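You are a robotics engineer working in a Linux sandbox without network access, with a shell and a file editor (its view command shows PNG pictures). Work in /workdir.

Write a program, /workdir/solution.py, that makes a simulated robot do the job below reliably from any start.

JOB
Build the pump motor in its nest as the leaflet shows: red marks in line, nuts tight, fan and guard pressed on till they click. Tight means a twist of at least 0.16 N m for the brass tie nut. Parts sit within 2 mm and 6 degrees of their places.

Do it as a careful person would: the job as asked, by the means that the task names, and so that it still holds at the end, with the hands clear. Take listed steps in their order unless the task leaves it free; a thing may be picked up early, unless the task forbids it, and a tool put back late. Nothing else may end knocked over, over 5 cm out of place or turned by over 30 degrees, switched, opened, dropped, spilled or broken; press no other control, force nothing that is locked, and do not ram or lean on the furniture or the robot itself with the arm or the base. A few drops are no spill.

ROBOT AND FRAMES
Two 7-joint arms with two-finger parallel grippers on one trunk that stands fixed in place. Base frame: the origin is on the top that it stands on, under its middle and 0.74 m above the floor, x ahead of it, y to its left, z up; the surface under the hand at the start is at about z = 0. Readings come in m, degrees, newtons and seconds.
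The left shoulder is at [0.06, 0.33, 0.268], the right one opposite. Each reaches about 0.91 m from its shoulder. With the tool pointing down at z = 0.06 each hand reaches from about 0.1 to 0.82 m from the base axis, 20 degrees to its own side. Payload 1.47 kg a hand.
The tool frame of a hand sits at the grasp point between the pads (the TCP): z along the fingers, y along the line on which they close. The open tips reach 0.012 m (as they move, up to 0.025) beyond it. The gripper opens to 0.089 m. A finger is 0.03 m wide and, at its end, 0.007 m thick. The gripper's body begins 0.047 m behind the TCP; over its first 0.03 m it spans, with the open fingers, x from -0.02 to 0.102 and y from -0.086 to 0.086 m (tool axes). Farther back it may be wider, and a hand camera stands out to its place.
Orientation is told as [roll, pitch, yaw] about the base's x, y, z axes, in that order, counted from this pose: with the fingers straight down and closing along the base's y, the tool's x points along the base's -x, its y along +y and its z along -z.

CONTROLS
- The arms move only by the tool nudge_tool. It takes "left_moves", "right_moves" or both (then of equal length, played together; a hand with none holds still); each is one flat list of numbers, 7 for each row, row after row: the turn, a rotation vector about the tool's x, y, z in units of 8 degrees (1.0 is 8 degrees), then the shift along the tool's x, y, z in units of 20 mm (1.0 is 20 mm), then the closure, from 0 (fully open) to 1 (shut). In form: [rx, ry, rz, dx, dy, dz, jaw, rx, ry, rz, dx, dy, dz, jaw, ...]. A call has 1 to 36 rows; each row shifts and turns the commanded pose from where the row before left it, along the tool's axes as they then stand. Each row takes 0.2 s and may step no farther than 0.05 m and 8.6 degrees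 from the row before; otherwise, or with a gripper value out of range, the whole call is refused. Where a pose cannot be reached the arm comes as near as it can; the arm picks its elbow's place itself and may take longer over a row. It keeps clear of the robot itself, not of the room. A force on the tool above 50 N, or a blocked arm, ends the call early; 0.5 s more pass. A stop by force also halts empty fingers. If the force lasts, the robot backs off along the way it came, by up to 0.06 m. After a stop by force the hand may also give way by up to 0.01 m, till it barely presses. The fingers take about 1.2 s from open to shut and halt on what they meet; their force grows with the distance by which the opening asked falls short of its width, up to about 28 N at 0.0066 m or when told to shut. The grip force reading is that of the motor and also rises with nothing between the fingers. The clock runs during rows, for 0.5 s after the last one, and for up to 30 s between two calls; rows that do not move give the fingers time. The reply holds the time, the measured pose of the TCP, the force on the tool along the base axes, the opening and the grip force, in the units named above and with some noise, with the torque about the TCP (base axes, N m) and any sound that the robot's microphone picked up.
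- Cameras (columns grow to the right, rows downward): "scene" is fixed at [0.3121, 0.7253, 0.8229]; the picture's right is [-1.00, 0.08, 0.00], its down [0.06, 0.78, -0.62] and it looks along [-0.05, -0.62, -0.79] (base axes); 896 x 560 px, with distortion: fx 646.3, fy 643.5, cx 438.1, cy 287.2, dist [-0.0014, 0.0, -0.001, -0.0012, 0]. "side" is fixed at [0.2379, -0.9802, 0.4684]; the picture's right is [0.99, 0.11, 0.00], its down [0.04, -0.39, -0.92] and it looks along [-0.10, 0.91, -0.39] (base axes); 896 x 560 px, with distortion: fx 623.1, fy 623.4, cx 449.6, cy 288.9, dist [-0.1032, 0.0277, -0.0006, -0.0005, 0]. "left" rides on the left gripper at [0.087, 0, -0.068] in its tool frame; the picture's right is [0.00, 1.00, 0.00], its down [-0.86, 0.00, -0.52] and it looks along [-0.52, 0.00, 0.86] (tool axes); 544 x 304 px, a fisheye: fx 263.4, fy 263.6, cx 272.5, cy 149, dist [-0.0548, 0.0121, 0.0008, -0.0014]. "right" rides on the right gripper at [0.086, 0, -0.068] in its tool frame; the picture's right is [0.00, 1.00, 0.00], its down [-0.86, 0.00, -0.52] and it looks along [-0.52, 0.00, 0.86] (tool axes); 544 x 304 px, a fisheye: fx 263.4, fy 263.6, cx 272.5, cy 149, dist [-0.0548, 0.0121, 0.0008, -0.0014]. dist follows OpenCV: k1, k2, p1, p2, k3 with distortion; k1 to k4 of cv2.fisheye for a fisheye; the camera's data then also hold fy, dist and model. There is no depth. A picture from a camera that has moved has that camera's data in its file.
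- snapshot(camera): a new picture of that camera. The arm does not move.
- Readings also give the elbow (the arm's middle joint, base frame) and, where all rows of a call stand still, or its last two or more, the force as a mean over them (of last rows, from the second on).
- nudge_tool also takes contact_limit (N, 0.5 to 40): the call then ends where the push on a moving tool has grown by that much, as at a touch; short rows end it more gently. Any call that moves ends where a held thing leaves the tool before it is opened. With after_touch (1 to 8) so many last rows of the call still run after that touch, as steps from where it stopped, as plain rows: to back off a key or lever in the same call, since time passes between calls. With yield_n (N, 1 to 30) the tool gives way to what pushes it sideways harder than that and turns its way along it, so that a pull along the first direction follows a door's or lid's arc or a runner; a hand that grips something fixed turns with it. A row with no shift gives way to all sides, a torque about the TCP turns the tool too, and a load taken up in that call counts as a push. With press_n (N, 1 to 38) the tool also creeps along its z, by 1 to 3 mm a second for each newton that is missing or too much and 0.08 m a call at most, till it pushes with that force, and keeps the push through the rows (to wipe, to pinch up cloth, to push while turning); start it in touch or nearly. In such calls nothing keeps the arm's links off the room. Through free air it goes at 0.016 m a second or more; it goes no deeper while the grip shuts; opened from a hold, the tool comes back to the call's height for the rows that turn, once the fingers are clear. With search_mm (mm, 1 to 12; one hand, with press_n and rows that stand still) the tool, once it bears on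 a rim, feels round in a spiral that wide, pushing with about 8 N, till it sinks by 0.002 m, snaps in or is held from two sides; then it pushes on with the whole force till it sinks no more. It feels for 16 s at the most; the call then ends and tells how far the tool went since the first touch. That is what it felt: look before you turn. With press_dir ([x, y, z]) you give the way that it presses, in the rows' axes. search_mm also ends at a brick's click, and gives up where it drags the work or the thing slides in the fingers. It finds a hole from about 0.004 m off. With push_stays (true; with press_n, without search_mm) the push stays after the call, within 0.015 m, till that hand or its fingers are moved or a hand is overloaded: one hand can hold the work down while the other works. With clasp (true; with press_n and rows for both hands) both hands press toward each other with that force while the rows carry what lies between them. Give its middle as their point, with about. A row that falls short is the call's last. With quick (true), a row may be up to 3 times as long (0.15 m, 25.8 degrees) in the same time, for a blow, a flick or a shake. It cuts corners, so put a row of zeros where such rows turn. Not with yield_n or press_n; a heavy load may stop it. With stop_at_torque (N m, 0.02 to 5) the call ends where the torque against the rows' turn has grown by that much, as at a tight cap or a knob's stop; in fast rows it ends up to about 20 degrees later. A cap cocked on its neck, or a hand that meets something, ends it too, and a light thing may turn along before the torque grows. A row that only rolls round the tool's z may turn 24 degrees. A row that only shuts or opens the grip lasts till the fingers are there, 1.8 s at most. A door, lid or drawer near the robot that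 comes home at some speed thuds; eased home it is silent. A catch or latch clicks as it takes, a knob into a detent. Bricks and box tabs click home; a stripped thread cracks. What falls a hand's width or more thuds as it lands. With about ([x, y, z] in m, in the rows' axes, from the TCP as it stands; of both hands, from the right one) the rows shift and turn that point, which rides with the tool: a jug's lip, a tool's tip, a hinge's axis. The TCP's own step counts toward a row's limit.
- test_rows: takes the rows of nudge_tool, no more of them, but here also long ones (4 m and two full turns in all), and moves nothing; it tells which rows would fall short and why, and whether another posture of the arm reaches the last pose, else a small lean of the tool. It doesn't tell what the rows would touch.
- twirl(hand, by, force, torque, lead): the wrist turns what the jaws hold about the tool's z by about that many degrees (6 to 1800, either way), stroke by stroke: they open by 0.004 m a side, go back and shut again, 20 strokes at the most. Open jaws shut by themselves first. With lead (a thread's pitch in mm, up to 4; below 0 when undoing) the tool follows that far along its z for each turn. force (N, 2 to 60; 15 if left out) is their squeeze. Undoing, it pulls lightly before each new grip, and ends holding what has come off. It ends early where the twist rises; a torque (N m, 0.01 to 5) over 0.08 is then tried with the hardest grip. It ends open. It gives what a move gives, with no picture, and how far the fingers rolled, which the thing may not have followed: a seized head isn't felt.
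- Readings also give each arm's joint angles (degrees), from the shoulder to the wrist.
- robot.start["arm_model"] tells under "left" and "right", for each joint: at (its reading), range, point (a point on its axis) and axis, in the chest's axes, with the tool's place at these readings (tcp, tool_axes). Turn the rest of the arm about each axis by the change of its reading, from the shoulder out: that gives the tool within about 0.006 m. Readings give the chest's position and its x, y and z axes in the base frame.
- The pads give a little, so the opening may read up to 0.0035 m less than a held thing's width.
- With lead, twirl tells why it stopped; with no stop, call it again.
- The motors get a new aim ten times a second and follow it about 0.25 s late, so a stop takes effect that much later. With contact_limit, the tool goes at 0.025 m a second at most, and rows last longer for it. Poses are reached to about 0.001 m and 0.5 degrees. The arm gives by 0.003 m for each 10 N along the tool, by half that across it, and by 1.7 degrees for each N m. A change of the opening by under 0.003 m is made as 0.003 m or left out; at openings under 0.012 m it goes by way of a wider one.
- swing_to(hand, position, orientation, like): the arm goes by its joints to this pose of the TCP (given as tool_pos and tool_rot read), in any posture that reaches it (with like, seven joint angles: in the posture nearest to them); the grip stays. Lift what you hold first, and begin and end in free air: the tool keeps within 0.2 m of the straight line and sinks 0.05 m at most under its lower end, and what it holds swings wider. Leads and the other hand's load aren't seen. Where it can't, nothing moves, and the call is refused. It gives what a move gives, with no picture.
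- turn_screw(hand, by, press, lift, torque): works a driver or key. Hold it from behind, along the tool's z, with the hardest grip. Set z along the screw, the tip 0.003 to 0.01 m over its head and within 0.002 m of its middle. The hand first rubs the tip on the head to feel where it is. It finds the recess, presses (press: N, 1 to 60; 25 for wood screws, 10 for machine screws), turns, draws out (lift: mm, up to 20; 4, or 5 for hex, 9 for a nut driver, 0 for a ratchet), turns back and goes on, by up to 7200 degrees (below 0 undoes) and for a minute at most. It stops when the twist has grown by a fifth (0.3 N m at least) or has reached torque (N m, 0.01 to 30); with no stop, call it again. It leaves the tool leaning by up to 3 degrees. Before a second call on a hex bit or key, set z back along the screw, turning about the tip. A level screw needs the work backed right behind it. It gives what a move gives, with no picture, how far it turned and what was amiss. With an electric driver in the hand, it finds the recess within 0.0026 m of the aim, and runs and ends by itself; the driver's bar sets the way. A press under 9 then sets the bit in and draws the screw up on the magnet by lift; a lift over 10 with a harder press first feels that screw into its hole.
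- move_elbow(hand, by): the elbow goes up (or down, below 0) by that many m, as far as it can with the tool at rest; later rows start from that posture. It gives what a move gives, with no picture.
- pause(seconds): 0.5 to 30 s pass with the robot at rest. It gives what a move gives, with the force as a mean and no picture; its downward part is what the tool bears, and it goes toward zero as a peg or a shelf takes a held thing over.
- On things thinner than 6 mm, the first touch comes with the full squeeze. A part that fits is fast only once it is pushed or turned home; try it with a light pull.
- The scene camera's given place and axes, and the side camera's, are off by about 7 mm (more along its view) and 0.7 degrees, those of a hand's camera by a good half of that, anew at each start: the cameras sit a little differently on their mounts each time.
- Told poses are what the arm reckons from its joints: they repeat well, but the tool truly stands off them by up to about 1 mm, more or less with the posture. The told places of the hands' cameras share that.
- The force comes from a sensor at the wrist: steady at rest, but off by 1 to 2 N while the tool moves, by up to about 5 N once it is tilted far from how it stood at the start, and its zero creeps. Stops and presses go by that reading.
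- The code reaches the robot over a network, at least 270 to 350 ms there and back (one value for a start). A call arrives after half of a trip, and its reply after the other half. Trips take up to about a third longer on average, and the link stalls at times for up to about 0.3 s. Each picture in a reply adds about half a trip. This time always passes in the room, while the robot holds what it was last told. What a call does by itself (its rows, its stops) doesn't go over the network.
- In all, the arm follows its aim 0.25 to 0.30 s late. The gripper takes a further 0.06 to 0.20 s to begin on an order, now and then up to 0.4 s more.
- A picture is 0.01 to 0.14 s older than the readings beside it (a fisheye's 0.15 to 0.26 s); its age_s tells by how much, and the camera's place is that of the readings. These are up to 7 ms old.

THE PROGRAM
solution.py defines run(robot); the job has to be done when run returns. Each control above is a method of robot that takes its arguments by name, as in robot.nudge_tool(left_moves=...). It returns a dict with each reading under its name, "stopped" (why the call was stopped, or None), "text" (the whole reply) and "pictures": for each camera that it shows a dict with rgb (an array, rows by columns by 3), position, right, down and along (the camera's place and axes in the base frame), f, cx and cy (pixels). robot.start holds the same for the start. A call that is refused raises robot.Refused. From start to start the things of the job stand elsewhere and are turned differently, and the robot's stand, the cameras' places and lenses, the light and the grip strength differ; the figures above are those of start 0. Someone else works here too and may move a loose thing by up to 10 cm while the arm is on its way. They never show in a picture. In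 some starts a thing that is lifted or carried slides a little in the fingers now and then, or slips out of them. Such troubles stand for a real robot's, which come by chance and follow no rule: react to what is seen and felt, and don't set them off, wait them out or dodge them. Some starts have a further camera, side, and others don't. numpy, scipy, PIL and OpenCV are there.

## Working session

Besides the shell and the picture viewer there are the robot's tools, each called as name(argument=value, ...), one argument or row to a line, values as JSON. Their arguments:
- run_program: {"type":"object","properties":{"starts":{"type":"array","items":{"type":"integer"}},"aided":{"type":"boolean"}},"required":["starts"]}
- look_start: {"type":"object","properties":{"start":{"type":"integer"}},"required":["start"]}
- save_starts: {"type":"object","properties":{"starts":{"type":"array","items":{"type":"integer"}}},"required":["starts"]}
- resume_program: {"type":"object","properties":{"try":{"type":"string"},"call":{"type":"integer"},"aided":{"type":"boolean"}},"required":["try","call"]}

Start 0 reads:
clock: 0.0
left_tool_pos: [0.3522, 0.172, 0.3555]
left_tool_rot: [0.1, -0.1, 0.0]
left_wrist_force: [0.0, 0.0, 0.0]
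left_moment: [0.0, 0.0, 0.0]
left_finger_gap: 0.0888
left_gripper_force: 0.0
left_joint angles: [52.6, -29.9, -17.6, 122.3, -8.8, 86.4, -142.2]
left_elbow: [0.0109, 0.4212, 0.547]
right_tool_pos: [0.4445, -0.1288, 0.2875]
right_tool_rot: [0.1, 0.0, 0.0]
right_wrist_force: [0.0, 0.0, 0.0]
right_moment: [0.0, 0.0, 0.0]
right_finger_gap: 0.0888
right_gripper_force: 0.1
right_joint angles: [52.3, -9.4, -22.9, 116.4, -3.8, 72.3, -149.2]
right_elbow: [0.0759, -0.343, 0.565]
chest position: [-0.0001, 0.0, 0.2679]
chest axes: [[1.0, -0.0004, 0.0], [0.0004, 1.0, 0.0], [0.0, 0.0, 1.0]]
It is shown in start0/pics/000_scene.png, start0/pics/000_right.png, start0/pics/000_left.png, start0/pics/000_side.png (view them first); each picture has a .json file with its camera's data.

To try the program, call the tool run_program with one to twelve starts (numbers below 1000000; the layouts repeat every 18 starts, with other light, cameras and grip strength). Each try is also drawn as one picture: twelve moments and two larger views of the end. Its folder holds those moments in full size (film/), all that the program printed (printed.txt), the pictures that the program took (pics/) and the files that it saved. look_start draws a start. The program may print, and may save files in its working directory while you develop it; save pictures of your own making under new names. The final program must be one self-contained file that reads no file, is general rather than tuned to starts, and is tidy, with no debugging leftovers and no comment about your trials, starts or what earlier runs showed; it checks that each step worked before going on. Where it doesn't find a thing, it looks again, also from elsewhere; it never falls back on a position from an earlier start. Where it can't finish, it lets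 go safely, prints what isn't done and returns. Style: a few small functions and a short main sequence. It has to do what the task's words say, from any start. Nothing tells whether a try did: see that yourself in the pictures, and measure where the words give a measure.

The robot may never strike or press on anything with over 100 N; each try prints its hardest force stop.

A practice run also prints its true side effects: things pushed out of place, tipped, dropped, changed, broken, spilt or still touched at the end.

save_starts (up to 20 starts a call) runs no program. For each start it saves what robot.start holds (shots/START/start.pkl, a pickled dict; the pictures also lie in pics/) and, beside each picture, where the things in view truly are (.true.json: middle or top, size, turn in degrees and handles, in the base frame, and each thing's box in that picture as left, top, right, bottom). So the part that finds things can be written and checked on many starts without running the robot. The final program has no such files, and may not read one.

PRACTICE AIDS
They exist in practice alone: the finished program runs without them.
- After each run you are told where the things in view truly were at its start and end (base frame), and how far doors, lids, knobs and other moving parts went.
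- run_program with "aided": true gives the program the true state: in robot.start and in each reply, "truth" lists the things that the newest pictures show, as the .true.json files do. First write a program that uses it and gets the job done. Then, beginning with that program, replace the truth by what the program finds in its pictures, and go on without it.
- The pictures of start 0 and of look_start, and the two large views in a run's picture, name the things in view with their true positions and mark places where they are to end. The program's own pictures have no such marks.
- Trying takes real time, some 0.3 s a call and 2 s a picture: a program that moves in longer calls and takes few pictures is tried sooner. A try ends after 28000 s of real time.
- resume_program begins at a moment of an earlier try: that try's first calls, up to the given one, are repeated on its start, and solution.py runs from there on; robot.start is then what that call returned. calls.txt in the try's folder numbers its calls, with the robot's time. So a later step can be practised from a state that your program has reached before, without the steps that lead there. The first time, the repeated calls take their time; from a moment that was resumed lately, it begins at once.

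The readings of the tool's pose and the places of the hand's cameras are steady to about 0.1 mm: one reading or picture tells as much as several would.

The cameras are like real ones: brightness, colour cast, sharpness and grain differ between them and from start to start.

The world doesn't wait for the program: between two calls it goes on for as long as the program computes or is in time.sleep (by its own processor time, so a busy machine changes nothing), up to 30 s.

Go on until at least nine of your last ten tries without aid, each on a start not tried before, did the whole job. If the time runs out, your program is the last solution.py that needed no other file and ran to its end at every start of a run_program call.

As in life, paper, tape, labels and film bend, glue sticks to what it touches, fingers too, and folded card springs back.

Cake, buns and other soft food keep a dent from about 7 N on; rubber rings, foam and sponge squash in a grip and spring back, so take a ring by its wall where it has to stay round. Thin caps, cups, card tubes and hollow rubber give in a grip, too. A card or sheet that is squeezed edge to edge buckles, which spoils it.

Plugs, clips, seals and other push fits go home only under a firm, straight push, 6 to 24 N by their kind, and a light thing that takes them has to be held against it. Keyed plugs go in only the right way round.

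```bash
cd /workdir; ls -laR . | head -60; for f in start0/pics/*.json; do echo $f; cat $f; echo; done; nproc; free -g; python3 -V
```

```text
.:
total 16
drwxr-xr-x  4 agent agent 4096 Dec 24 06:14 .
drwxr-xr-x 22 root  root  4096 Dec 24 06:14 ..
drwxr-xr-x  2 agent agent 4096 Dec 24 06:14 pics
drwxr-xr-x  3 agent agent 4096 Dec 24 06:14 start0

./pics:
total 8
drwxr-xr-x 2 agent agent 4096 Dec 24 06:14 .
drwxr-xr-x 4 agent agent 4096 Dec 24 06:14 ..

./start0:
total 12
drwxr-xr-x 3 agent agent 4096 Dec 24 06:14 .
drwxr-xr-x 4 agent agent 4096 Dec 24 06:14 ..
drwxr-xr-x 2 agent agent 4096 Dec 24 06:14 pics

./start0/pics:
total 1816
drwxr-xr-x 2 agent agent   4096 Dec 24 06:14 .
drwxr-xr-x 3 agent agent   4096 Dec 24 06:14 ..
-rw-r--r-- 1 agent agent    267 Jan  1  1970 000_left.json
-rw-r--r-- 1 agent agent 276197 Jan  1  1970 000_left.png
-rw-r--r-- 1 agent agent    269 Jan  1  1970 000_right.json
-rw-r--r-- 1 agent agent 222689 Jan  1  1970 000_right.png
-rw-r--r-- 1 agent agent    272 Jan  1  1970 000_scene.json
-rw-r--r-- 1 agent agent 658029 Jan  1  1970 000_scene.png
-rw-r--r-- 1 agent agent    278 Jan  1  1970 000_side.json
-rw-r--r-- 1 agent agent 668588 Jan  1  1970 000_side.png
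start0/pics/000_left.json
{"position": [0.2656, 0.1722, 0.423], "right": [-0.0007, 1.0, 0.001], "down": [0.8557, 0.0, 0.5174], "along": [0.5175, 0.0013, -0.8557], "f": 263.4, "cx": 272.5, "cy": 149.0, "fy": 263.6, "dist": [-0.0548, 0.0121, 0.0008, -0.0014], "model": "fisheye", "age_s": 0.208}
start0/pics/000_right.json
{"position": [0.3579, -0.1294, 0.3556], "right": [-0.0007, 1.0, 0.0007], "down": [0.8567, 0.0002, 0.516], "along": [0.516, 0.001, -0.8567], "f": 263.4, "cx": 272.5, "cy": 149.0, "fy": 263.6, "dist": [-0.0548, 0.0121, 0.0008, -0.0014], "model": "fisheye", "age_s": 0.17}
start0/pics/000_scene.json
{"position": [0.3121, 0.7253, 0.8229], "right": [-0.9967, 0.0808, 0.0], "down": [0.0634, 0.7825, -0.6194], "along": [-0.05, -0.6173, -0.7851], "f": 646.3, "cx": 438.1, "cy": 287.2, "fy": 643.5, "dist": [-0.0014, 0.0, -0.001, -0.0012, 0], "model": "radial", "age_s": 0.019}
start0/pics/000_side.json
{"position": [0.2379, -0.9802, 0.4684], "right": [0.9942, 0.1077, 0.0], "down": [0.0423, -0.3902, -0.9197], "along": [-0.0991, 0.9144, -0.3925], "f": 623.1, "cx": 449.6, "cy": 288.9, "fy": 623.4, "dist": [-0.1032, 0.0277, -0.0006, -0.0005, 0], "model": "radial", "age_s": 0.033}
2
               total        used        free      shared  buff/cache   available
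Mem:               3           0           3           0           0           3
Swap:              0           0           0
Python 3.13.15
```

View /workdir/start0/pics/000_scene.png

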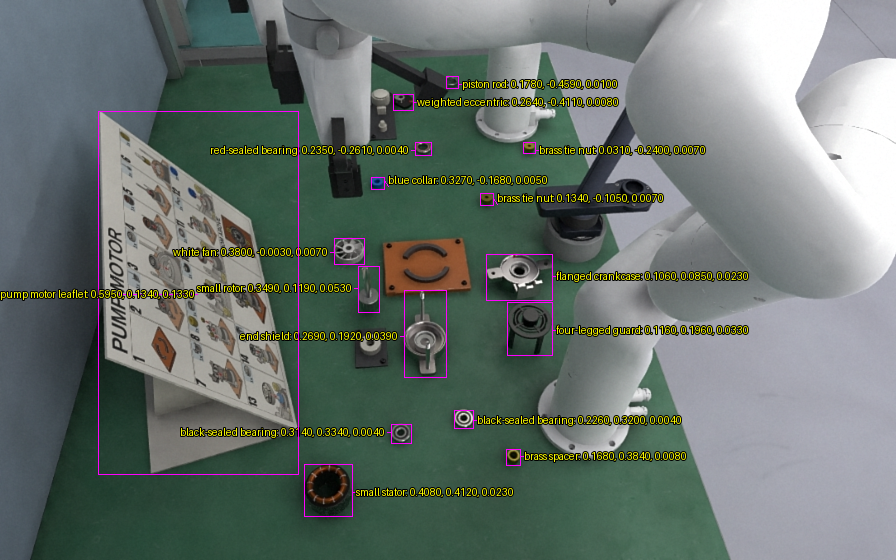

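View /workdir/start0/pics/000_right.png

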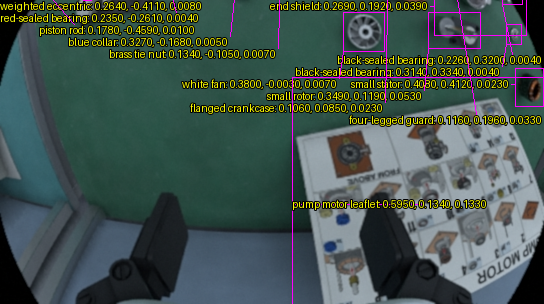

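View /workdir/start0/pics/000_left.png

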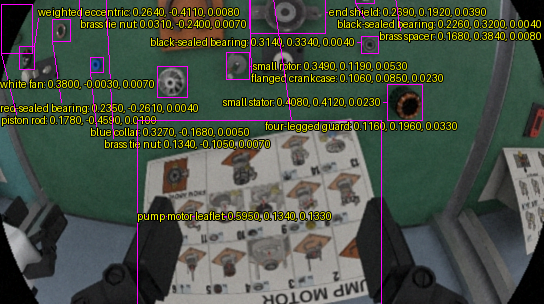

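View /workdir/start0/pics/000_side.png

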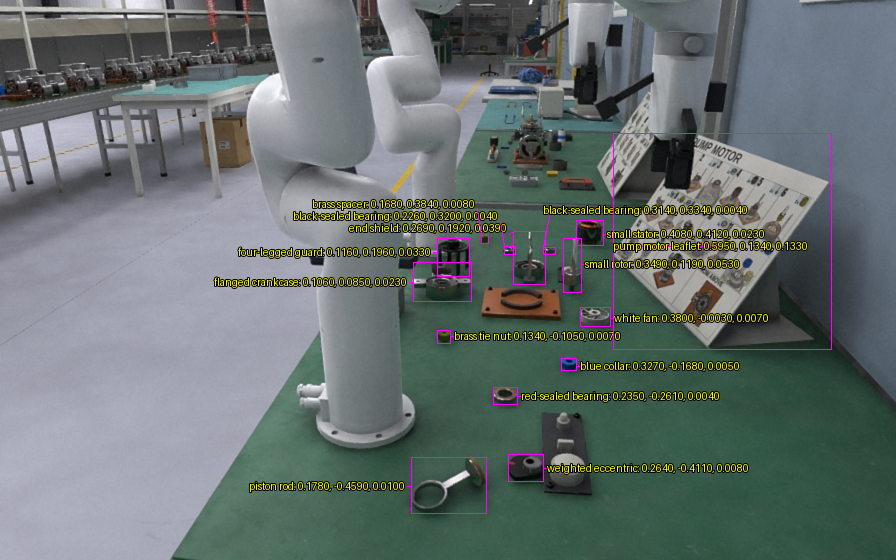

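save_starts(
  starts=[0,1,2,3,4,5,6,7,8,9,10,11,12,13,14,15,16,17],
)

```text
shots/0: start.pkl, pics/000_scene.true.json, pics/000_right.true.json, pics/000_left.true.json, pics/000_side.true.json
shots/1: start.pkl, pics/000_scene.true.json, pics/000_right.true.json, pics/000_left.true.json, pics/000_side.true.json
shots/2: start.pkl, pics/000_scene.true.json, pics/000_right.true.json, pics/000_left.true.json, pics/000_side.true.json
shots/3: start.pkl, pics/000_scene.true.json, pics/000_right.true.json, pics/000_left.true.json, pics/000_side.true.json
shots/4: start.pkl, pics/000_scene.true.json, pics/000_right.true.json, pics/000_left.true.json, pics/000_side.true.json
shots/5: start.pkl, pics/000_scene.true.json, pics/000_right.true.json, pics/000_left.true.json, pics/000_side.true.json
shots/6: start.pkl, pics/000_scene.true.json, pics/000_right.true.json, pics/000_left.true.json, pics/000_side.true.json
shots/7: start.pkl, pics/000_scene.true.json, pics/000_right.true.json, pics/000_left.true.json, pics/000_side.true.json
shots/8: start.pkl, pics/000_scene.true.json, pics/000_right.true.json, pics/000_left.true.json, pics/000_side.true.json
shots/9: start.pkl, pics/000_scene.true.json, pics/000_right.true.json, pics/000_left.true.json, pics/000_side.true.json
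shots/10: start.pkl, pics/000_scene.true.json, pics/000_right.true.json, pics/000_left.true.json, pics/000_side.true.json
shots/11: start.pkl, pics/000_scene.true.json, pics/000_right.true.json, pics/000_left.true.json, pics/000_side.true.json
shots/12: start.pkl, pics/000_scene.true.json, pics/000_right.true.json, pics/000_left.true.json, pics/000_side.true.json
shots/13: start.pkl, pics/000_scene.true.json, pics/000_right.true.json, pics/000_left.true.json, pics/000_side.true.json
shots/14: start.pkl, pics/000_scene.true.json, pics/000_right.true.json, pics/000_left.true.json, pics/000_side.true.json
shots/15: start.pkl, pics/000_scene.true.json, pics/000_right.true.json, pics/000_left.true.json, pics/000_side.true.json
shots/16: start.pkl, pics/000_scene.true.json, pics/000_right.true.json, pics/000_left.true.json, pics/000_side.true.json
shots/17: start.pkl, pics/000_scene.true.json, pics/000_right.true.json, pics/000_left.true.json, pics/000_side.true.json
```

```bash
cd /workdir; ls -R shots/0; cat shots/0/pics/000_scene.true.json; echo; python3 -c "
import pickle
s=pickle.load(open('shots/0/start.pkl','rb'))
for k,v in s.items():
    if k=='pictures':
        for c,p in v.items(): print(c,{a:(b if a!='rgb' else b.shape) for a,b in p.items()})
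    else: print(k,':',v)
"; pip list 2>/dev/null
```

```text
shots/0:
pics
start.pkl

shots/0/pics:
000_left.json
000_left.png
000_left.true.json
000_right.json
000_right.png
000_right.true.json
000_scene.json
000_scene.png
000_scene.true.json
000_side.json
000_side.png
000_side.true.json
{"time_s": 0.0, "things": [{"name": "end shield", "centre": [0.269, 0.192, 0.039], "size": [0.062, 0.106, 0.077], "yaw": -180.0, "tilt": 0, "foot_top_z": [0.0, 0.077], "box": [404, 290, 446, 377]}, {"name": "black-sealed bearing", "centre": [0.226, 0.32, 0.004], "size": [0.026, 0.026, 0.008], "yaw": -42.0, "tilt": 0, "foot_top_z": [0.0, 0.008], "box": [454, 410, 473, 428]}, {"name": "black-sealed bearing", "centre": [0.314, 0.334, 0.004], "size": [0.026, 0.026, 0.008], "yaw": 141.0, "tilt": 0, "foot_top_z": [0.0, 0.008], "box": [391, 424, 411, 443]}, {"name": "small stator", "centre": [0.408, 0.412, 0.023], "size": [0.056, 0.056, 0.046], "yaw": -8.0, "tilt": 0, "foot_top_z": [0.0, 0.046], "box": [304, 464, 352, 516]}, {"name": "small rotor", "centre": [0.349, 0.119, 0.053], "size": [0.032, 0.032, 0.105], "yaw": 116.0, "tilt": 0, "foot_top_z": [0.0, 0.105], "box": [358, 266, 379, 312]}, {"name": "brass spacer", "centre": [0.168, 0.384, 0.008], "size": [0.016, 0.016, 0.015], "yaw": -127.0, "tilt": 0, "foot_top_z": [0.0, 0.015], "box": [506, 449, 520, 465]}, {"name": "flanged crankcase", "centre": [0.106, 0.085, 0.023], "size": [0.08, 0.106, 0.045], "yaw": -82.0, "tilt": 0, "foot_top_z": [0.0, 0.045], "box": [486, 254, 552, 300]}, {"name": "weighted eccentric", "centre": [0.264, -0.411, 0.008], "size": [0.04, 0.044, 0.016], "yaw": 167.0, "tilt": 0, "foot_top_z": [0.0, 0.016], "box": [393, 94, 413, 110]}, {"name": "red-sealed bearing", "centre": [0.235, -0.261, 0.004], "size": [0.032, 0.032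, 0.008], "yaw": 129.0, "tilt": 0, "foot_top_z": [0.0, 0.008], "box": [415, 142, 431, 155]}, {"name": "piston rod", "centre": [0.178, -0.459, 0.01], "size": [0.079, 0.039, 0.034], "yaw": -143.0, "tilt": 10, "foot_top_z": [-0.014, 0.034], "box": [446, 76, 458, 88]}, {"name": "blue collar", "centre": [0.327, -0.168, 0.005], "size": [0.022, 0.022, 0.01], "yaw": -54.0, "tilt": 0, "foot_top_z": [0.0, 0.01], "box": [371, 177, 384, 189]}, {"name": "brass tie nut", "centre": [0.031, -0.24, 0.007], "size": [0.021, 0.021, 0.014], "yaw": -6.0, "tilt": 0, "foot_top_z": [0.0, 0.014], "box": [523, 142, 535, 153]}, {"name": "brass tie nut", "centre": [0.134, -0.105, 0.007], "size": [0.021, 0.021, 0.014], "yaw": -85.0, "tilt": 0, "foot_top_z": [0.0, 0.014], "box": [480, 193, 493, 205]}, {"name": "white fan", "centre": [0.38, -0.003, 0.007], "size": [0.049, 0.049, 0.014], "yaw": -35.0, "tilt": 0, "foot_top_z": [0.0, 0.014], "box": [334, 238, 364, 264]}, {"name": "four-legged guard", "centre": [0.116, 0.196, 0.033], "size": [0.064, 0.064, 0.066], "yaw": 159.0, "tilt": 0, "foot_top_z": [0.0, 0.067], "box": [507, 302, 552, 355]}, {"name": "pump motor leaflet", "centre": [0.595, 0.134, 0.133], "size": [0.42, 0.193, 0.265], "yaw": -77.0, "tilt": 0, "foot_top_z": [0.0, 0.265], "box": [98, 111, 298, 474]}]}
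stopped : None
text : clock: 0.0
left_tool_pos: [0.3522, 0.172, 0.3555]
left_tool_rot: [0.1, -0.1, 0.0]
left_wrist_force: [0.0, 0.0, 0.0]
left_moment: [0.0, 0.0, 0.0]
left_finger_gap: 0.0888
left_gripper_force: 0.0
left_joint angles: [52.6, -29.9, -17.6, 122.3, -8.8, 86.4, -142.2]
left_elbow: [0.0109, 0.4212, 0.547]
right_tool_pos: [0.4445, -0.1288, 0.2875]
right_tool_rot: [0.1, 0.0, 0.0]
right_wrist_force: [0.0, 0.0, 0.0]
right_moment: [0.0, 0.0, 0.0]
right_finger_gap: 0.0888
right_gripper_force: 0.1
right_joint angles: [52.3, -9.4, -22.9, 116.4, -3.8, 72.3, -149.2]
right_elbow: [0.0759, -0.343, 0.565]
chest position: [-0.0001, 0.0, 0.2679]
chest axes: [[1.0, -0.0004, 0.0], [0.0004, 1.0, 0.0], [0.0, 0.0, 1.0]]
clock : 0.0
left_tool_pos : [0.3522, 0.172, 0.3555]
left_tool_rot : [0.1, -0.1, 0.0]
left_wrist_force : [0.0, 0.0, 0.0]
left_moment : [0.0, 0.0, 0.0]
left_finger_gap : 0.0888
left_gripper_force : 0.0
left_joint angles : [52.6, -29.9, -17.6, 122.3, -8.8, 86.4, -142.2]
left_elbow : [0.0109, 0.4212, 0.547]
right_tool_pos : [0.4445, -0.1288, 0.2875]
right_tool_rot : [0.1, 0.0, 0.0]
right_wrist_force : [0.0, 0.0, 0.0]
right_moment : [0.0, 0.0, 0.0]
right_finger_gap : 0.0888
right_gripper_force : 0.1
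right_joint angles : [52.3, -9.4, -22.9, 116.4, -3.8, 72.3, -149.2]
right_elbow : [0.0759, -0.343, 0.565]
chest position : [-0.0001, 0.0, 0.2679]
chest axes : [[1.0, -0.0004, 0.0], [0.0004, 1.0, 0.0], [0.0, 0.0, 1.0]]
scene {'position': array([0.3121, 0.7253, 0.8229]), 'right': array([-0.9967,  0.0808,  0.    ]), 'down': array([ 0.0634,  0.7825, -0.6194]), 'along': array([-0.05  , -0.6173, -0.7851]), 'f': 646.3, 'cx': 438.1, 'cy': 287.2, 'fy': 643.5, 'dist': array([-0.0014,  0.    , -0.001 , -0.0012,  0.    ]), 'model': 'radial', 'age_s': 0.019, 'rgb': (560, 896, 3)}
right {'position': array([ 0.3579, -0.1294,  0.3556]), 'right': array([-7.e-04,  1.e+00,  7.e-04]), 'down': array([8.567e-01, 2.000e-04, 5.160e-01]), 'along': array([ 0.516 ,  0.001 , -0.8567]), 'f': 263.4, 'cx': 272.5, 'cy': 149.0, 'fy': 263.6, 'dist': array([-0.0548,  0.0121,  0.0008, -0.0014]), 'model': 'fisheye', 'age_s': 0.17, 'rgb': (304, 544, 3)}
left {'position': array([0.2656, 0.1722, 0.423 ]), 'right': array([-7.e-04,  1.e+00,  1.e-03]), 'down': array([0.8557, 0.    , 0.5174]), 'along': array([ 0.5175,  0.0013, -0.8557]), 'f': 263.4, 'cx': 272.5, 'cy': 149.0, 'fy': 263.6, 'dist': array([-0.0548,  0.0121,  0.0008, -0.0014]), 'model': 'fisheye', 'age_s': 0.208, 'rgb': (304, 544, 3)}
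side {'position': array([ 0.2379, -0.9802,  0.4684]), 'right': array([0.9942, 0.1077, 0.    ]), 'down': array([ 0.0423, -0.3902, -0.9197]), 'along': array([-0.0991,  0.9144, -0.3925]), 'f': 623.1, 'cx': 449.6, 'cy': 288.9, 'fy': 623.4, 'dist': array([-0.1032,  0.0277, -0.0006, -0.0005,  0.    ]), 'model': 'radial', 'age_s': 0.033, 'rgb': (560, 896, 3)}
arm_model : {'left': {'at': [52.61, -29.86, -17.65, 122.27, -8.81, 86.43, -142.25], 'range': [[-175.0, 175.0], [-116.0, 118.0], [-175.0, 175.0], [-3.0, 181.0], [-175.0, 175.0], [-95.0, 178.0], [-175.0, 175.0]], 'point': [[0.06, 0.33, 0.0], [0.06, 0.33, 0.0], [-0.0286, 0.4459, 0.2541], [0.0104, 0.4211, 0.279], [0.2917, 0.2183, 0.3343], [0.2917, 0.2183, 0.3343], [0.3519, 0.1719, 0.2374]], 'axis': [[0.0, 0.0, -1.0], [0.7945, 0.6073, 0.0], [0.3024, -0.3956, -0.8672], [0.5975, 0.7875, -0.1509], [-0.7894, 0.6108, 0.0619], [0.612, 0.7908, 0.0019], [-0.0016, -0.0012, 1.0]], 'slides': [False, False, False, False, False, False, False], 'tcp': [0.3522, 0.1721, 0.0876], 'tool_axes': [[-1.0, -0.0003, -0.0016], [-0.0003, 1.0, 0.0012], [0.0016, 0.0012, -1.0]]}, 'right': {'at': [52.32, -9.37, -22.93, 116.4, -3.77, 72.26, -149.21], 'range': [[-175.0, 175.0], [-116.0, 118.0], [-175.0, 175.0], [-3.0, 181.0], [-175.0, 175.0], [-95.0, 178.0], [-175.0, 175.0]], 'point': [[0.06, -0.33, 0.0], [0.06, -0.33, 0.0], [0.0308, -0.3677, 0.2891], [0.0762, -0.3425, 0.297], [0.3792, -0.1677, 0.2664], [0.3792, -0.1677, 0.2664], [0.4445, -0.1287, 0.1694]], 'axis': [[0.0, 0.0, 1.0], [-0.7914, 0.6112, 0.0], [-0.0995, -0.1288, 0.9867], [-0.4939, 0.8672, 0.0634], [0.818, 0.4881, -0.3044], [-0.5122, 0.8589, 0.0008], [-0.0001, 0.0009, -1.0]], 'slides': [False, False, False, False, False, False, False], 'tcp': [0.4445, -0.1285, 0.0197], 'tool_axes': [[-1.0, -0.0004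, 0.0001], [-0.0004, 1.0, 0.0009], [-0.0001, 0.0009, -1.0]]}}
```

```bash
cd /workdir; python3 -c "
import numpy,scipy,cv2,PIL; print(numpy.__version__,scipy.__version__,cv2.__version__,PIL.__version__)
import importlib
for m in ['torch','sklearn','matplotlib','skimage','numba','mujoco','jax','onnxruntime']:
    try: importlib.import_module(m); print('have',m)
    except Exception as e: print('no',m)
"; which gcc g++ cc clang; python3 - <<'E'
import json,glob
for s in range(18):
    T={}
    d=json.load(open(f'/workdir/shots/{s}/pics/000_scene.true.json'))
    print('---',s, sorted(x.split('/')[-1] for x in glob.glob(f'/workdir/shots/{s}/pics/*.png')))
    for t in d['things']:
        print('  ',t['name'],t['centre'],t['size'],t['yaw'],t['tilt'])
E
```

```text
2.3.5 1.16.1 4.12.0 12.3.0
no torch
no sklearn
no matplotlib
no skimage
no numba
have mujoco
no jax
no onnxruntime
--- 0 ['000_left.png', '000_right.png', '000_scene.png', '000_side.png']
   end shield [0.269, 0.192, 0.039] [0.062, 0.106, 0.077] -180.0 0
   black-sealed bearing [0.226, 0.32, 0.004] [0.026, 0.026, 0.008] -42.0 0
   black-sealed bearing [0.314, 0.334, 0.004] [0.026, 0.026, 0.008] 141.0 0
   small stator [0.408, 0.412, 0.023] [0.056, 0.056, 0.046] -8.0 0
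   small rotor [0.349, 0.119, 0.053] [0.032, 0.032, 0.105] 116.0 0
   brass spacer [0.168, 0.384, 0.008] [0.016, 0.016, 0.015] -127.0 0
   flanged crankcase [0.106, 0.085, 0.023] [0.08, 0.106, 0.045] -82.0 0
   weighted eccentric [0.264, -0.411, 0.008] [0.04, 0.044, 0.016] 167.0 0
   red-sealed bearing [0.235, -0.261, 0.004] [0.032, 0.032, 0.008] 129.0 0
   piston rod [0.178, -0.459, 0.01] [0.079, 0.039, 0.034] -143.0 10
   blue collar [0.327, -0.168, 0.005] [0.022, 0.022, 0.01] -54.0 0
   brass tie nut [0.031, -0.24, 0.007] [0.021, 0.021, 0.014] -6.0 0
   brass tie nut [0.134, -0.105, 0.007] [0.021, 0.021, 0.014] -85.0 0
   white fan [0.38, -0.003, 0.007] [0.049, 0.049, 0.014] -35.0 0
   four-legged guard [0.116, 0.196, 0.033] [0.064, 0.064, 0.066] 159.0 0
   pump motor leaflet [0.595, 0.134, 0.133] [0.42, 0.193, 0.265] -77.0 0
--- 1 ['000_left.png', '000_right.png', '000_scene.png', '000_side.png']
   end shield [0.136, -0.109, 0.039] [0.062, 0.106, 0.077] 138.0 0
   black-sealed bearing [0.39, -0.119, 0.004] [0.026, 0.026, 0.008] -132.0 0
   black-sealed bearing [0.273, -0.042, 0.004] [0.026, 0.026, 0.008] -135.0 0
   small stator [0.232, 0.218, 0.023] [0.056, 0.056, 0.046] -81.0 0
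   small rotor [0.09, -0.22, 0.053] [0.032, 0.032, 0.105] -150.0 0
   brass spacer [0.096, 0.184, 0.008] [0.016, 0.016, 0.015] 104.0 0
   flanged crankcase [0.24, -0.274, 0.023] [0.08, 0.106, 0.045] -82.0 0
   weighted eccentric [0.232, -0.509, 0.008] [0.04, 0.044, 0.016] -56.0 0
   red-sealed bearing [0.105, -0.566, 0.004] [0.032, 0.032, 0.008] 89.0 0
   piston rod [0.355, -0.32, 0.01] [0.079, 0.039, 0.034] -93.0 10
   blue collar [0.421, -0.437, 0.005] [0.022, 0.022, 0.01] -86.0 0
   brass tie nut [0.426, -0.675, 0.007] [0.021, 0.021, 0.014] -150.0 0
   brass tie nut [0.366, -0.181, 0.007] [0.021, 0.021, 0.014] -158.0 0
   white fan [0.369, 0.277, 0.007] [0.049, 0.049, 0.014] 91.0 0
   four-legged guard [0.469, 0.138, 0.033] [0.064, 0.064, 0.066] 179.0 0
   pump motor leaflet [0.582, -0.221, 0.133] [0.42, 0.193, 0.265] -89.0 0
--- 2 ['000_left.png', '000_right.png', '000_scene.png', '000_side.png']
   end shield [0.219, 0.424, 0.039] [0.062, 0.106, 0.077] -44.0 0
   black-sealed bearing [0.156, 0.274, 0.004] [0.026, 0.026, 0.008] -114.0 0
   black-sealed bearing [0.493, 0.315, 0.004] [0.026, 0.026, 0.008] 54.0 0
   small stator [0.366, 0.289, 0.023] [0.056, 0.056, 0.046] -164.0 0
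   small rotor [0.448, 0.21, 0.057] [0.032, 0.032, 0.105] -178.0 0
   brass spacer [0.505, 0.516, 0.008] [0.016, 0.016, 0.015] -146.0 0
   flanged crankcase [0.199, 0.172, 0.023] [0.08, 0.106, 0.045] -132.0 0
   weighted eccentric [0.358, 0.056, 0.008] [0.04, 0.044, 0.016] 92.0 0
   red-sealed bearing [0.258, 0.074, 0.004] [0.032, 0.032, 0.008] -129.0 0
   piston rod [0.17, -0.053, 0.01] [0.079, 0.039, 0.034] -81.0 10
   blue collar [0.062, 0.086, 0.005] [0.022, 0.022, 0.01] -173.0 0
   brass tie nut [0.413, 0.116, 0.007] [0.021, 0.021, 0.014] -59.0 0
   brass tie nut [0.208, 0.009, 0.007] [0.021, 0.021, 0.014] -165.0 0
   white fan [0.712, 0.522, 0.007] [0.049, 0.049, 0.014] -96.0 0
   four-legged guard [0.382, 0.452, 0.033] [0.064, 0.064, 0.066] 28.0 0
   pump motor leaflet [0.543, 0.011, 0.133] [0.42, 0.193, 0.265] -131.0 0
--- 3 ['000_left.png', '000_right.png', '000_scene.png', '000_side.png']
   end shield [0.368, 0.327, 0.039] [0.062, 0.106, 0.077] -176.0 0
   black-sealed bearing [0.376, 0.145, 0.004] [0.026, 0.026, 0.008] 99.0 0
   black-sealed bearing [0.655, 0.389, 0.004] [0.026, 0.026, 0.008] -173.0 0
   small stator [0.737, 0.464, 0.023] [0.056, 0.056, 0.046] 129.0 0
   small rotor [0.446, 0.113, 0.053] [0.032, 0.032, 0.105] -39.0 0
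   brass spacer [0.464, 0.379, 0.008] [0.016, 0.016, 0.015] -27.0 0
   flanged crankcase [0.163, 0.048, 0.023] [0.08, 0.106, 0.045] 159.0 0
   weighted eccentric [0.084, 0.207, 0.008] [0.04, 0.044, 0.016] -139.0 0
   red-sealed bearing [-0.037, 0.19, 0.004] [0.032, 0.032, 0.008] 101.0 0
   piston rod [0.084, -0.15, 0.012] [0.079, 0.039, 0.034] -61.0 12
   blue collar [0.121, -0.055, 0.005] [0.022, 0.022, 0.01] 106.0 0
   brass tie nut [0.146, 0.359, 0.007] [0.021, 0.021, 0.014] 14.0 0
   brass tie nut [0.026, 0.144, 0.007] [0.021, 0.021, 0.014] 150.0 0
   white fan [0.419, 0.591, 0.007] [0.049, 0.049, 0.014] 99.0 0
   four-legged guard [0.532, 0.427, 0.033] [0.064, 0.064, 0.066] -45.0 0
   pump motor leaflet [0.473, -0.058, 0.133] [0.42, 0.193, 0.265] -134.0 0
--- 4 ['000_left.png', '000_right.png', '000_scene.png', '000_side.png']
   end shield [0.341, 0.565, 0.039] [0.062, 0.106, 0.077] -8.0 0
   black-sealed bearing [0.24, 0.511, 0.004] [0.026, 0.026, 0.008] 180.0 0
   black-sealed bearing [0.293, 0.157, 0.004] [0.026, 0.026, 0.008] -78.0 0
   small stator [0.235, 0.314, 0.023] [0.056, 0.056, 0.046] -102.0 0
   small rotor [0.308, 0.34, 0.053] [0.032, 0.032, 0.105] -55.0 0
   brass spacer [0.033, 0.429, 0.008] [0.016, 0.016, 0.015] -3.0 0
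   flanged crankcase [0.051, -0.126, 0.023] [0.08, 0.106, 0.045] 153.0 0
   weighted eccentric [0.189, 0.026, 0.015] [0.04, 0.044, 0.016] -120.0 27
   red-sealed bearing [0.317, -0.029, 0.004] [0.032, 0.032, 0.008] -120.0 0
   piston rod [0.265, -0.302, 0.011] [0.079, 0.039, 0.034] 10.0 8
   blue collar [0.182, -0.329, 0.005] [0.022, 0.022, 0.01] 11.0 0
   brass tie nut [0.203, 0.218, 0.007] [0.021, 0.021, 0.014] -10.0 0
   brass tie nut [0.092, 0.077, 0.007] [0.021, 0.021, 0.014] -152.0 0
   white fan [0.325, 0.452, 0.007] [0.049, 0.049, 0.014] 69.0 0
   four-legged guard [0.012, 0.179, 0.033] [0.064, 0.064, 0.066] -53.0 0
   pump motor leaflet [0.539, 0.096, 0.133] [0.42, 0.193, 0.265] -74.0 0
--- 5 ['000_left.png', '000_right.png', '000_scene.png', '000_side.png']
   end shield [0.29, 0.414, 0.039] [0.062, 0.106, 0.077] -111.0 0
   black-sealed bearing [0.453, 0.487, 0.004] [0.026, 0.026, 0.008] -10.0 0
   black-sealed bearing [0.516, 0.584, 0.004] [0.026, 0.026, 0.008] -6.0 0
   small stator [0.649, 0.541, 0.023] [0.056, 0.056, 0.046] -151.0 0
   small rotor [0.663, 0.365, 0.053] [0.032, 0.032, 0.105] -151.0 0
   brass spacer [0.371, 0.294, 0.008] [0.016, 0.016, 0.015] 173.0 0
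   flanged crankcase [0.012, 0.151, 0.023] [0.08, 0.106, 0.045] -151.0 0
   weighted eccentric [0.133, -0.176, 0.008] [0.04, 0.044, 0.016] -106.0 0
   red-sealed bearing [0.221, 0.331, 0.004] [0.032, 0.032, 0.008] 177.0 0
   piston rod [0.261, -0.014, 0.01] [0.079, 0.039, 0.034] -160.0 10
   blue collar [0.162, -0.118, 0.005] [0.022, 0.022, 0.01] -153.0 0
   brass tie nut [0.039, -0.18, 0.007] [0.021, 0.021, 0.014] 146.0 0
   brass tie nut [0.205, 0.151, 0.007] [0.021, 0.021, 0.014] -114.0 0
   white fan [0.413, 0.148, 0.007] [0.049, 0.049, 0.014] 20.0 0
   four-legged guard [0.569, 0.329, 0.033] [0.064, 0.064, 0.066] -69.0 0
   pump motor leaflet [0.542, 0.025, 0.133] [0.42, 0.193, 0.265] -132.0 0
--- 6 ['000_left.png', '000_right.png', '000_scene.png', '000_side.png']
   end shield [0.386, -0.185, 0.039] [0.062, 0.106, 0.077] 148.0 0
   black-sealed bearing [0.193, 0.216, 0.004] [0.026, 0.026, 0.008] -19.0 0
   black-sealed bearing [0.137, 0.006, 0.004] [0.026, 0.026, 0.008] 131.0 0
   small stator [0.229, 0.062, 0.023] [0.056, 0.056, 0.046] -173.0 0
   small rotor [0.288, -0.266, 0.053] [0.032, 0.032, 0.105] -180.0 0
   brass spacer [0.301, 0.306, 0.008] [0.016, 0.016, 0.015] 55.0 0
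   flanged crankcase [0.029, -0.155, 0.023] [0.08, 0.106, 0.045] 73.0 0
   weighted eccentric [0.204, -0.44, 0.008] [0.04, 0.044, 0.016] -85.0 0
   red-sealed bearing [0.146, -0.223, 0.004] [0.032, 0.032, 0.008] -26.0 0
   piston rod [0.301, -0.371, 0.01] [0.079, 0.039, 0.034] -7.0 10
   blue collar [0.223, -0.309, 0.005] [0.022, 0.022, 0.01] -65.0 0
   brass tie nut [0.234, -0.597, 0.007] [0.021, 0.021, 0.014] -121.0 0
   brass tie nut [0.449, -0.296, 0.007] [0.021, 0.021, 0.014] -75.0 0
   white fan [0.319, 0.155, 0.007] [0.049, 0.049, 0.014] -73.0 0
   four-legged guard [0.443, 0.329, 0.033] [0.064, 0.064, 0.066] -122.0 0
   pump motor leaflet [0.595, -0.046, 0.133] [0.42, 0.193, 0.265] -82.0 0
--- 7 ['000_left.png', '000_right.png', '000_scene.png', '000_side.png']
   end shield [0.478, 0.267, 0.039] [0.062, 0.106, 0.077] 118.0 0
   black-sealed bearing [0.207, -0.053, 0.004] [0.026, 0.026, 0.008] -168.0 0
   black-sealed bearing [0.254, 0.346, 0.004] [0.026, 0.026, 0.008] 140.0 0
   small stator [0.246, 0.166, 0.023] [0.056, 0.056, 0.046] -140.0 0
   small rotor [0.079, 0.039, 0.053] [0.032, 0.032, 0.105] 126.0 0
   brass spacer [0.032, 0.123, 0.008] [0.016, 0.016, 0.015] 42.0 0
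   flanged crankcase [0.414, -0.294, 0.023] [0.08, 0.106, 0.045] 34.0 0
   weighted eccentric [0.289, -0.222, 0.015] [0.04, 0.044, 0.016] 155.0 36
   red-sealed bearing [0.394, -0.091, 0.004] [0.032, 0.032, 0.008] -44.0 0
   piston rod [0.277, -0.415, 0.01] [0.079, 0.039, 0.034] -90.0 10
   blue collar [0.152, -0.297, 0.005] [0.022, 0.022, 0.01] 119.0 0
   brass tie nut [0.485, -0.411, 0.007] [0.021, 0.021, 0.014] -156.0 0
   brass tie nut [0.157, -0.212, 0.007] [0.021, 0.021, 0.014] 17.0 0
   white fan [0.134, -0.089, 0.007] [0.049, 0.049, 0.014] 27.0 0
   four-legged guard [0.427, 0.043, 0.033] [0.064, 0.064, 0.066] -37.0 0
   pump motor leaflet [0.605, -0.13, 0.133] [0.42, 0.193, 0.265] -91.0 0
--- 8 ['000_left.png', '000_right.png', '000_scene.png', '000_side.png']
   end shield [0.092, 0.182, 0.039] [0.062, 0.106, 0.077] -161.0 0
   black-sealed bearing [0.167, 0.019, 0.004] [0.026, 0.026, 0.008] -26.0 0
   black-sealed bearing [0.361, -0.175, 0.004] [0.026, 0.026, 0.008] 166.0 0
   small stator [0.298, 0.105, 0.023] [0.056, 0.056, 0.046] -16.0 0
   small rotor [0.365, 0.119, 0.053] [0.032, 0.032, 0.105] -180.0 0
   brass spacer [0.286, 0.191, 0.008] [0.016, 0.016, 0.015] -171.0 0
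   flanged crankcase [0.092, -0.559, 0.023] [0.08, 0.106, 0.045] -145.0 0
   weighted eccentric [0.386, -0.408, 0.008] [0.04, 0.044, 0.016] -108.0 0
   red-sealed bearing [0.155, -0.068, 0.004] [0.032, 0.032, 0.008] -161.0 0
   piston rod [0.224, -0.609, 0.01] [0.079, 0.039, 0.034] 99.0 10
   blue collar [0.28, -0.351, 0.005] [0.022, 0.022, 0.01] -21.0 0
   brass tie nut [0.154, -0.272, 0.007] [0.021, 0.021, 0.014] 87.0 0
   brass tie nut [0.365, -0.219, 0.007] [0.021, 0.021, 0.014] -176.0 0
   white fan [0.227, 0.27, 0.007] [0.049, 0.049, 0.014] 10.0 0
   four-legged guard [0.369, 0.241, 0.033] [0.064, 0.064, 0.066] 155.0 0
   pump motor leaflet [0.585, -0.176, 0.133] [0.42, 0.193, 0.265] -100.0 0
--- 9 ['000_left.png', '000_right.png', '000_scene.png', '000_side.png']
   end shield [0.125, 0.118, 0.039] [0.062, 0.106, 0.077] -14.0 0
   black-sealed bearing [0.223, 0.411, 0.004] [0.026, 0.026, 0.008] -39.0 0
   black-sealed bearing [0.138, 0.244, 0.004] [0.026, 0.026, 0.008] -28.0 0
   small stator [0.37, 0.494, 0.023] [0.056, 0.056, 0.046] 75.0 0
   small rotor [0.431, 0.294, 0.053] [0.032, 0.032, 0.105] -74.0 0
   brass spacer [0.316, 0.259, 0.008] [0.016, 0.016, 0.015] 50.0 0
   flanged crankcase [0.14, -0.036, 0.023] [0.08, 0.106, 0.045] -80.0 0
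   weighted eccentric [0.243, -0.206, 0.008] [0.04, 0.044, 0.016] -29.0 0
   red-sealed bearing [0.367, 0.058, 0.004] [0.032, 0.032, 0.008] -167.0 0
   piston rod [0.019, -0.153, 0.01] [0.079, 0.039, 0.034] 131.0 10
   blue collar [0.389, -0.426, 0.005] [0.022, 0.022, 0.01] -120.0 0
   brass tie nut [0.396, -0.077, 0.007] [0.021, 0.021, 0.014] 75.0 0
   brass tie nut [0.345, -0.187, 0.007] [0.021, 0.021, 0.014] -44.0 0
   white fan [0.223, 0.259, 0.007] [0.049, 0.049, 0.014] 101.0 0
   four-legged guard [0.251, 0.158, 0.033] [0.064, 0.064, 0.066] -129.0 0
   pump motor leaflet [0.594, 0.028, 0.133] [0.42, 0.193, 0.265] -87.0 0
--- 10 ['000_left.png', '000_right.png', '000_scene.png', '000_side.png']
   end shield [0.434, -0.189, 0.039] [0.062, 0.106, 0.077] 153.0 0
   black-sealed bearing [0.133, -0.209, 0.004] [0.026, 0.026, 0.008] 122.0 0
   black-sealed bearing [0.293, 0.006, 0.004] [0.026, 0.026, 0.008] -105.0 0
   small stator [0.1, -0.057, 0.023] [0.056, 0.056, 0.046] 159.0 0
   small rotor [0.21, -0.139, 0.053] [0.032, 0.032, 0.105] 146.0 0
   brass spacer [-0.043, -0.066, 0.008] [0.016, 0.016, 0.015] 7.0 0
   flanged crankcase [0.375, -0.332, 0.023] [0.08, 0.106, 0.045] 53.0 0
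   weighted eccentric [0.286, -0.417, 0.008] [0.04, 0.044, 0.016] 91.0 0
   red-sealed bearing [0.242, -0.344, 0.004] [0.032, 0.032, 0.008] 126.0 0
   piston rod [0.533, -0.637, 0.01] [0.079, 0.039, 0.034] 45.0 10
   blue collar [0.478, -0.366, 0.005] [0.022, 0.022, 0.01] 152.0 0
   brass tie nut [0.508, -0.52, 0.007] [0.021, 0.021, 0.014] 36.0 0
   brass tie nut [0.717, -0.317, 0.007] [0.021, 0.021, 0.014] 91.0 0
   white fan [0.146, 0.265, 0.007] [0.049, 0.049, 0.014] 172.0 0
   four-legged guard [0.159, 0.089, 0.033] [0.064, 0.064, 0.066] -33.0 0
   pump motor leaflet [0.534, -0.003, 0.133] [0.42, 0.193, 0.265] -54.0 0
--- 11 ['000_left.png', '000_right.png', '000_scene.png', '000_side.png']
   end shield [0.0, 0.485, 0.039] [0.062, 0.106, 0.077] -152.0 0
   black-sealed bearing [0.306, 0.444, 0.004] [0.026, 0.026, 0.008] 137.0 0
   black-sealed bearing [0.043, 0.151, 0.004] [0.026, 0.026, 0.008] -49.0 0
   small stator [0.162, 0.511, 0.023] [0.056, 0.056, 0.046] -160.0 0
   small rotor [0.372, 0.386, 0.053] [0.032, 0.032, 0.105] 160.0 0
   brass spacer [-0.038, 0.241, 0.008] [0.016, 0.016, 0.015] -90.0 0
   flanged crankcase [0.347, 0.15, 0.023] [0.08, 0.106, 0.045] 12.0 0
   weighted eccentric [0.293, -0.215, 0.009] [0.04, 0.044, 0.016] -123.0 7
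   red-sealed bearing [0.243, 0.067, 0.004] [0.032, 0.032, 0.008] 160.0 0
   piston rod [0.111, -0.095, 0.01] [0.079, 0.039, 0.034] -132.0 9
   blue collar [0.36, -0.083, 0.005] [0.022, 0.022, 0.01] 159.0 0
   brass tie nut [0.033, 0.243, 0.007] [0.021, 0.021, 0.014] -141.0 0
   brass tie nut [0.158, 0.037, 0.007] [0.021, 0.021, 0.014] -139.0 0
   white fan [0.292, 0.67, 0.007] [0.049, 0.049, 0.014] -86.0 0
   four-legged guard [0.214, 0.369, 0.033] [0.064, 0.064, 0.066] 114.0 0
   pump motor leaflet [0.542, 0.275, 0.133] [0.42, 0.193, 0.265] -84.0 0
--- 12 ['000_left.png', '000_right.png', '000_scene.png', '000_side.png']
   end shield [0.159, -0.042, 0.039] [0.062, 0.106, 0.077] 44.0 0
   black-sealed bearing [0.239, 0.05, 0.004] [0.026, 0.026, 0.008] -106.0 0
   black-sealed bearing [0.409, 0.167, 0.004] [0.026, 0.026, 0.008] 110.0 0
   small stator [0.171, 0.289, 0.023] [0.056, 0.056, 0.046] -142.0 0
   small rotor [0.428, 0.076, 0.053] [0.032, 0.032, 0.105] -37.0 0
   brass spacer [0.351, 0.105, 0.008] [0.016, 0.016, 0.015] 108.0 0
   flanged crankcase [0.235, -0.37, 0.023] [0.08, 0.106, 0.045] 84.0 0
   weighted eccentric [0.385, -0.638, 0.008] [0.04, 0.044, 0.016] -67.0 0
   red-sealed bearing [0.381, -0.175, 0.004] [0.032, 0.032, 0.008] 73.0 0
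   piston rod [0.366, -0.482, 0.01] [0.079, 0.039, 0.034] -56.0 9
   blue collar [0.203, -0.59, 0.005] [0.022, 0.022, 0.01] 32.0 0
   brass tie nut [0.257, -0.462, 0.007] [0.021, 0.021, 0.014] -50.0 0
   brass tie nut [0.227, -0.247, 0.007] [0.021, 0.021, 0.014] -66.0 0
   white fan [0.261, 0.245, 0.007] [0.049, 0.049, 0.014] -175.0 0
   four-legged guard [0.136, 0.106, 0.033] [0.064, 0.064, 0.066] 103.0 0
   pump motor leaflet [0.552, -0.215, 0.133] [0.42, 0.193, 0.265] -91.0 0
--- 13 ['000_left.png', '000_right.png', '000_scene.png', '000_side.png']
   end shield [0.531, 0.361, 0.039] [0.062, 0.106, 0.077] -73.0 0
   black-sealed bearing [0.321, 0.292, 0.004] [0.026, 0.026, 0.008] -145.0 0
   black-sealed bearing [0.256, 0.333, 0.004] [0.026, 0.026, 0.008] -3.0 0
   small stator [0.701, 0.292, 0.023] [0.056, 0.056, 0.046] 75.0 0
   small rotor [0.191, 0.052, 0.053] [0.032, 0.032, 0.105] -80.0 0
   brass spacer [0.17, 0.379, 0.008] [0.016, 0.016, 0.015] 46.0 0
   flanged crankcase [0.328, 0.053, 0.023] [0.08, 0.106, 0.045] 152.0 0
   weighted eccentric [-0.009, 0.121, 0.008] [0.04, 0.044, 0.016] 148.0 0
   red-sealed bearing [-0.095, -0.022, 0.004] [0.032, 0.032, 0.008] 25.0 0
   piston rod [0.18, 0.151, 0.01] [0.079, 0.039, 0.034] -104.0 9
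   blue collar [0.143, -0.112, 0.005] [0.022, 0.022, 0.01] -91.0 0
   brass tie nut [0.404, 0.153, 0.007] [0.021, 0.021, 0.014] 25.0 0
   brass tie nut [0.162, 0.262, 0.007] [0.021, 0.021, 0.014] 99.0 0
   white fan [0.418, 0.396, 0.007] [0.049, 0.049, 0.014] 136.0 0
   four-legged guard [0.369, 0.51, 0.033] [0.064, 0.064, 0.066] -108.0 0
   pump motor leaflet [0.483, -0.056, 0.133] [0.42, 0.193, 0.265] -130.0 0
--- 14 ['000_left.png', '000_right.png', '000_scene.png', '000_side.png']
   end shield [0.002, 0.45, 0.039] [0.062, 0.106, 0.077] -175.0 0
   black-sealed bearing [0.351, 0.201, 0.004] [0.026, 0.026, 0.008] -95.0 0
   black-sealed bearing [0.054, 0.251, 0.004] [0.026, 0.026, 0.008] 15.0 0
   small stator [0.2, 0.384, 0.023] [0.056, 0.056, 0.046] 96.0 0
   small rotor [0.202, 0.051, 0.053] [0.032, 0.032, 0.105] 65.0 0
   brass spacer [0.332, 0.519, 0.008] [0.016, 0.016, 0.015] -68.0 0
   flanged crankcase [0.075, -0.124, 0.023] [0.08, 0.106, 0.045] 82.0 0
   weighted eccentric [0.212, -0.092, 0.008] [0.04, 0.044, 0.016] -25.0 0
   red-sealed bearing [0.282, -0.005, 0.004] [0.032, 0.032, 0.008] 56.0 0
   piston rod [0.337, -0.281, 0.01] [0.079, 0.039, 0.034] -142.0 10
   blue collar [0.159, -0.011, 0.005] [0.022, 0.022, 0.01] 136.0 0
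   brass tie nut [0.126, 0.097, 0.007] [0.021, 0.021, 0.014] -100.0 0
   brass tie nut [0.046, 0.179, 0.007] [0.021, 0.021, 0.014] -132.0 0
   white fan [0.234, 0.289, 0.007] [0.049, 0.049, 0.014] 86.0 0
   four-legged guard [0.195, 0.555, 0.033] [0.064, 0.064, 0.066] -120.0 0
   pump motor leaflet [0.506, 0.171, 0.133] [0.42, 0.193, 0.265] -87.0 0
--- 15 ['000_left.png', '000_right.png', '000_scene.png', '000_side.png']
   end shield [0.189, -0.115, 0.039] [0.062, 0.106, 0.077] 104.0 0
   black-sealed bearing [0.019, -0.168, 0.004] [0.026, 0.026, 0.008] -76.0 0
   black-sealed bearing [0.273, 0.27, 0.004] [0.026, 0.026, 0.008] 175.0 0
   small stator [0.108, 0.065, 0.023] [0.056, 0.056, 0.046] -4.0 0
   small rotor [0.267, 0.137, 0.053] [0.032, 0.032, 0.105] 98.0 0
   brass spacer [0.233, 0.18, 0.008] [0.016, 0.016, 0.015] 175.0 0
   flanged crankcase [0.204, -0.556, 0.023] [0.08, 0.106, 0.045] -103.0 0
   weighted eccentric [0.175, -0.287, 0.008] [0.04, 0.044, 0.016] -111.0 0
   red-sealed bearing [0.356, -0.299, 0.004] [0.032, 0.032, 0.008] -53.0 0
   piston rod [0.281, -0.445, 0.01] [0.079, 0.039, 0.034] -170.0 9
   blue collar [0.197, -0.38, 0.005] [0.022, 0.022, 0.01] -126.0 0
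   brass tie nut [-0.001, -0.414, 0.007] [0.021, 0.021, 0.014] 170.0 0
   brass tie nut [0.348, -0.526, 0.007] [0.021, 0.021, 0.014] 165.0 0
   white fan [-0.058, -0.166, 0.007] [0.049, 0.049, 0.014] 140.0 0
   four-legged guard [0.084, 0.221, 0.033] [0.064, 0.064, 0.066] -147.0 0
   pump motor leaflet [0.533, -0.264, 0.133] [0.42, 0.193, 0.265] -84.0 0
--- 16 ['000_left.png', '000_right.png', '000_scene.png', '000_side.png']
   end shield [0.17, 0.074, 0.039] [0.062, 0.106, 0.077] 134.0 0
   black-sealed bearing [0.382, -0.148, 0.004] [0.026, 0.026, 0.008] -106.0 0
   black-sealed bearing [0.028, -0.132, 0.004] [0.026, 0.026, 0.008] -35.0 0
   small stator [0.13, 0.193, 0.023] [0.056, 0.056, 0.046] 79.0 0
   small rotor [-0.089, -0.059, 0.053] [0.032, 0.032, 0.105] 135.0 0
   brass spacer [-0.085, 0.045, 0.008] [0.016, 0.016, 0.015] 114.0 0
   flanged crankcase [0.379, -0.426, 0.023] [0.08, 0.106, 0.045] -56.0 0
   weighted eccentric [0.44, -0.187, 0.018] [0.04, 0.044, 0.016] -46.0 40
   red-sealed bearing [0.312, -0.575, 0.004] [0.032, 0.032, 0.008] 63.0 0
   piston rod [0.587, -0.592, 0.01] [0.079, 0.039, 0.034] 138.0 10
   blue collar [0.333, -0.331, 0.005] [0.022, 0.022, 0.01] 143.0 0
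   brass tie nut [0.425, -0.18, 0.007] [0.021, 0.021, 0.014] 52.0 0
   brass tie nut [0.503, -0.35, 0.007] [0.021, 0.021, 0.014] -165.0 0
   white fan [0.106, -0.214, 0.007] [0.049, 0.049, 0.014] 172.0 0
   four-legged guard [-0.023, 0.117, 0.033] [0.064, 0.064, 0.066] 109.0 0
   pump motor leaflet [0.508, -0.005, 0.133] [0.42, 0.193, 0.265] -41.0 0
--- 17 ['000_left.png', '000_right.png', '000_scene.png', '000_side.png']
   end shield [0.124, 0.022, 0.039] [0.062, 0.106, 0.077] 117.0 0
   black-sealed bearing [0.052, 0.19, 0.004] [0.026, 0.026, 0.008] 51.0 0
   black-sealed bearing [0.423, 0.047, 0.004] [0.026, 0.026, 0.008] -170.0 0
   small stator [0.191, 0.158, 0.023] [0.056, 0.056, 0.046] -48.0 0
   small rotor [0.432, -0.09, 0.053] [0.032, 0.032, 0.105] -91.0 0
   brass spacer [0.221, 0.09, 0.008] [0.016, 0.016, 0.015] -46.0 0
   flanged crankcase [0.123, -0.199, 0.023] [0.08, 0.106, 0.045] -11.0 0
   weighted eccentric [0.244, -0.464, 0.008] [0.04, 0.044, 0.016] 44.0 0
   red-sealed bearing [0.388, -0.436, 0.004] [0.032, 0.032, 0.008] 141.0 0
   piston rod [0.366, -0.34, 0.01] [0.079, 0.039, 0.034] -152.0 9
   blue collar [0.394, -0.247, 0.005] [0.022, 0.022, 0.01] -2.0 0
   brass tie nut [0.314, -0.169, 0.007] [0.021, 0.021, 0.014] 115.0 0
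   brass tie nut [0.207, -0.309, 0.007] [0.021, 0.021, 0.014] 61.0 0
   white fan [0.372, 0.204, 0.007] [0.049, 0.049, 0.014] -129.0 0
   four-legged guard [0.409, 0.34, 0.033] [0.064, 0.064, 0.066] 114.0 0
   pump motor leaflet [0.604, -0.073, 0.133] [0.42, 0.193, 0.265] -92.0 0which: no gcc in (/usr/local/sbin:/usr/local/bin:/usr/sbin:/usr/bin:/sbin:/bin)
which: no g++ in (/usr/local/sbin:/usr/local/bin:/usr/sbin:/usr/bin:/sbin:/bin)
which: no cc in (/usr/local/sbin:/usr/local/bin:/usr/sbin:/usr/bin:/sbin:/bin)
which: no clang in (/usr/local/sbin:/usr/local/bin:/usr/sbin:/usr/bin:/sbin:/bin)
```

```bash
cd /workdir; mkdir -p v; python3 - <<'E'
from PIL import Image
for k in range(3):
    im=Image.new('RGB',(896*2,560*3))
    for i in range(6):
        im.paste(Image.open(f'shots/{k*6+i}/pics/000_scene.png'),((i%2)*896,(i//2)*560))
    im.save(f'v/m{k}.png')
E
```

```text
(no output)
```

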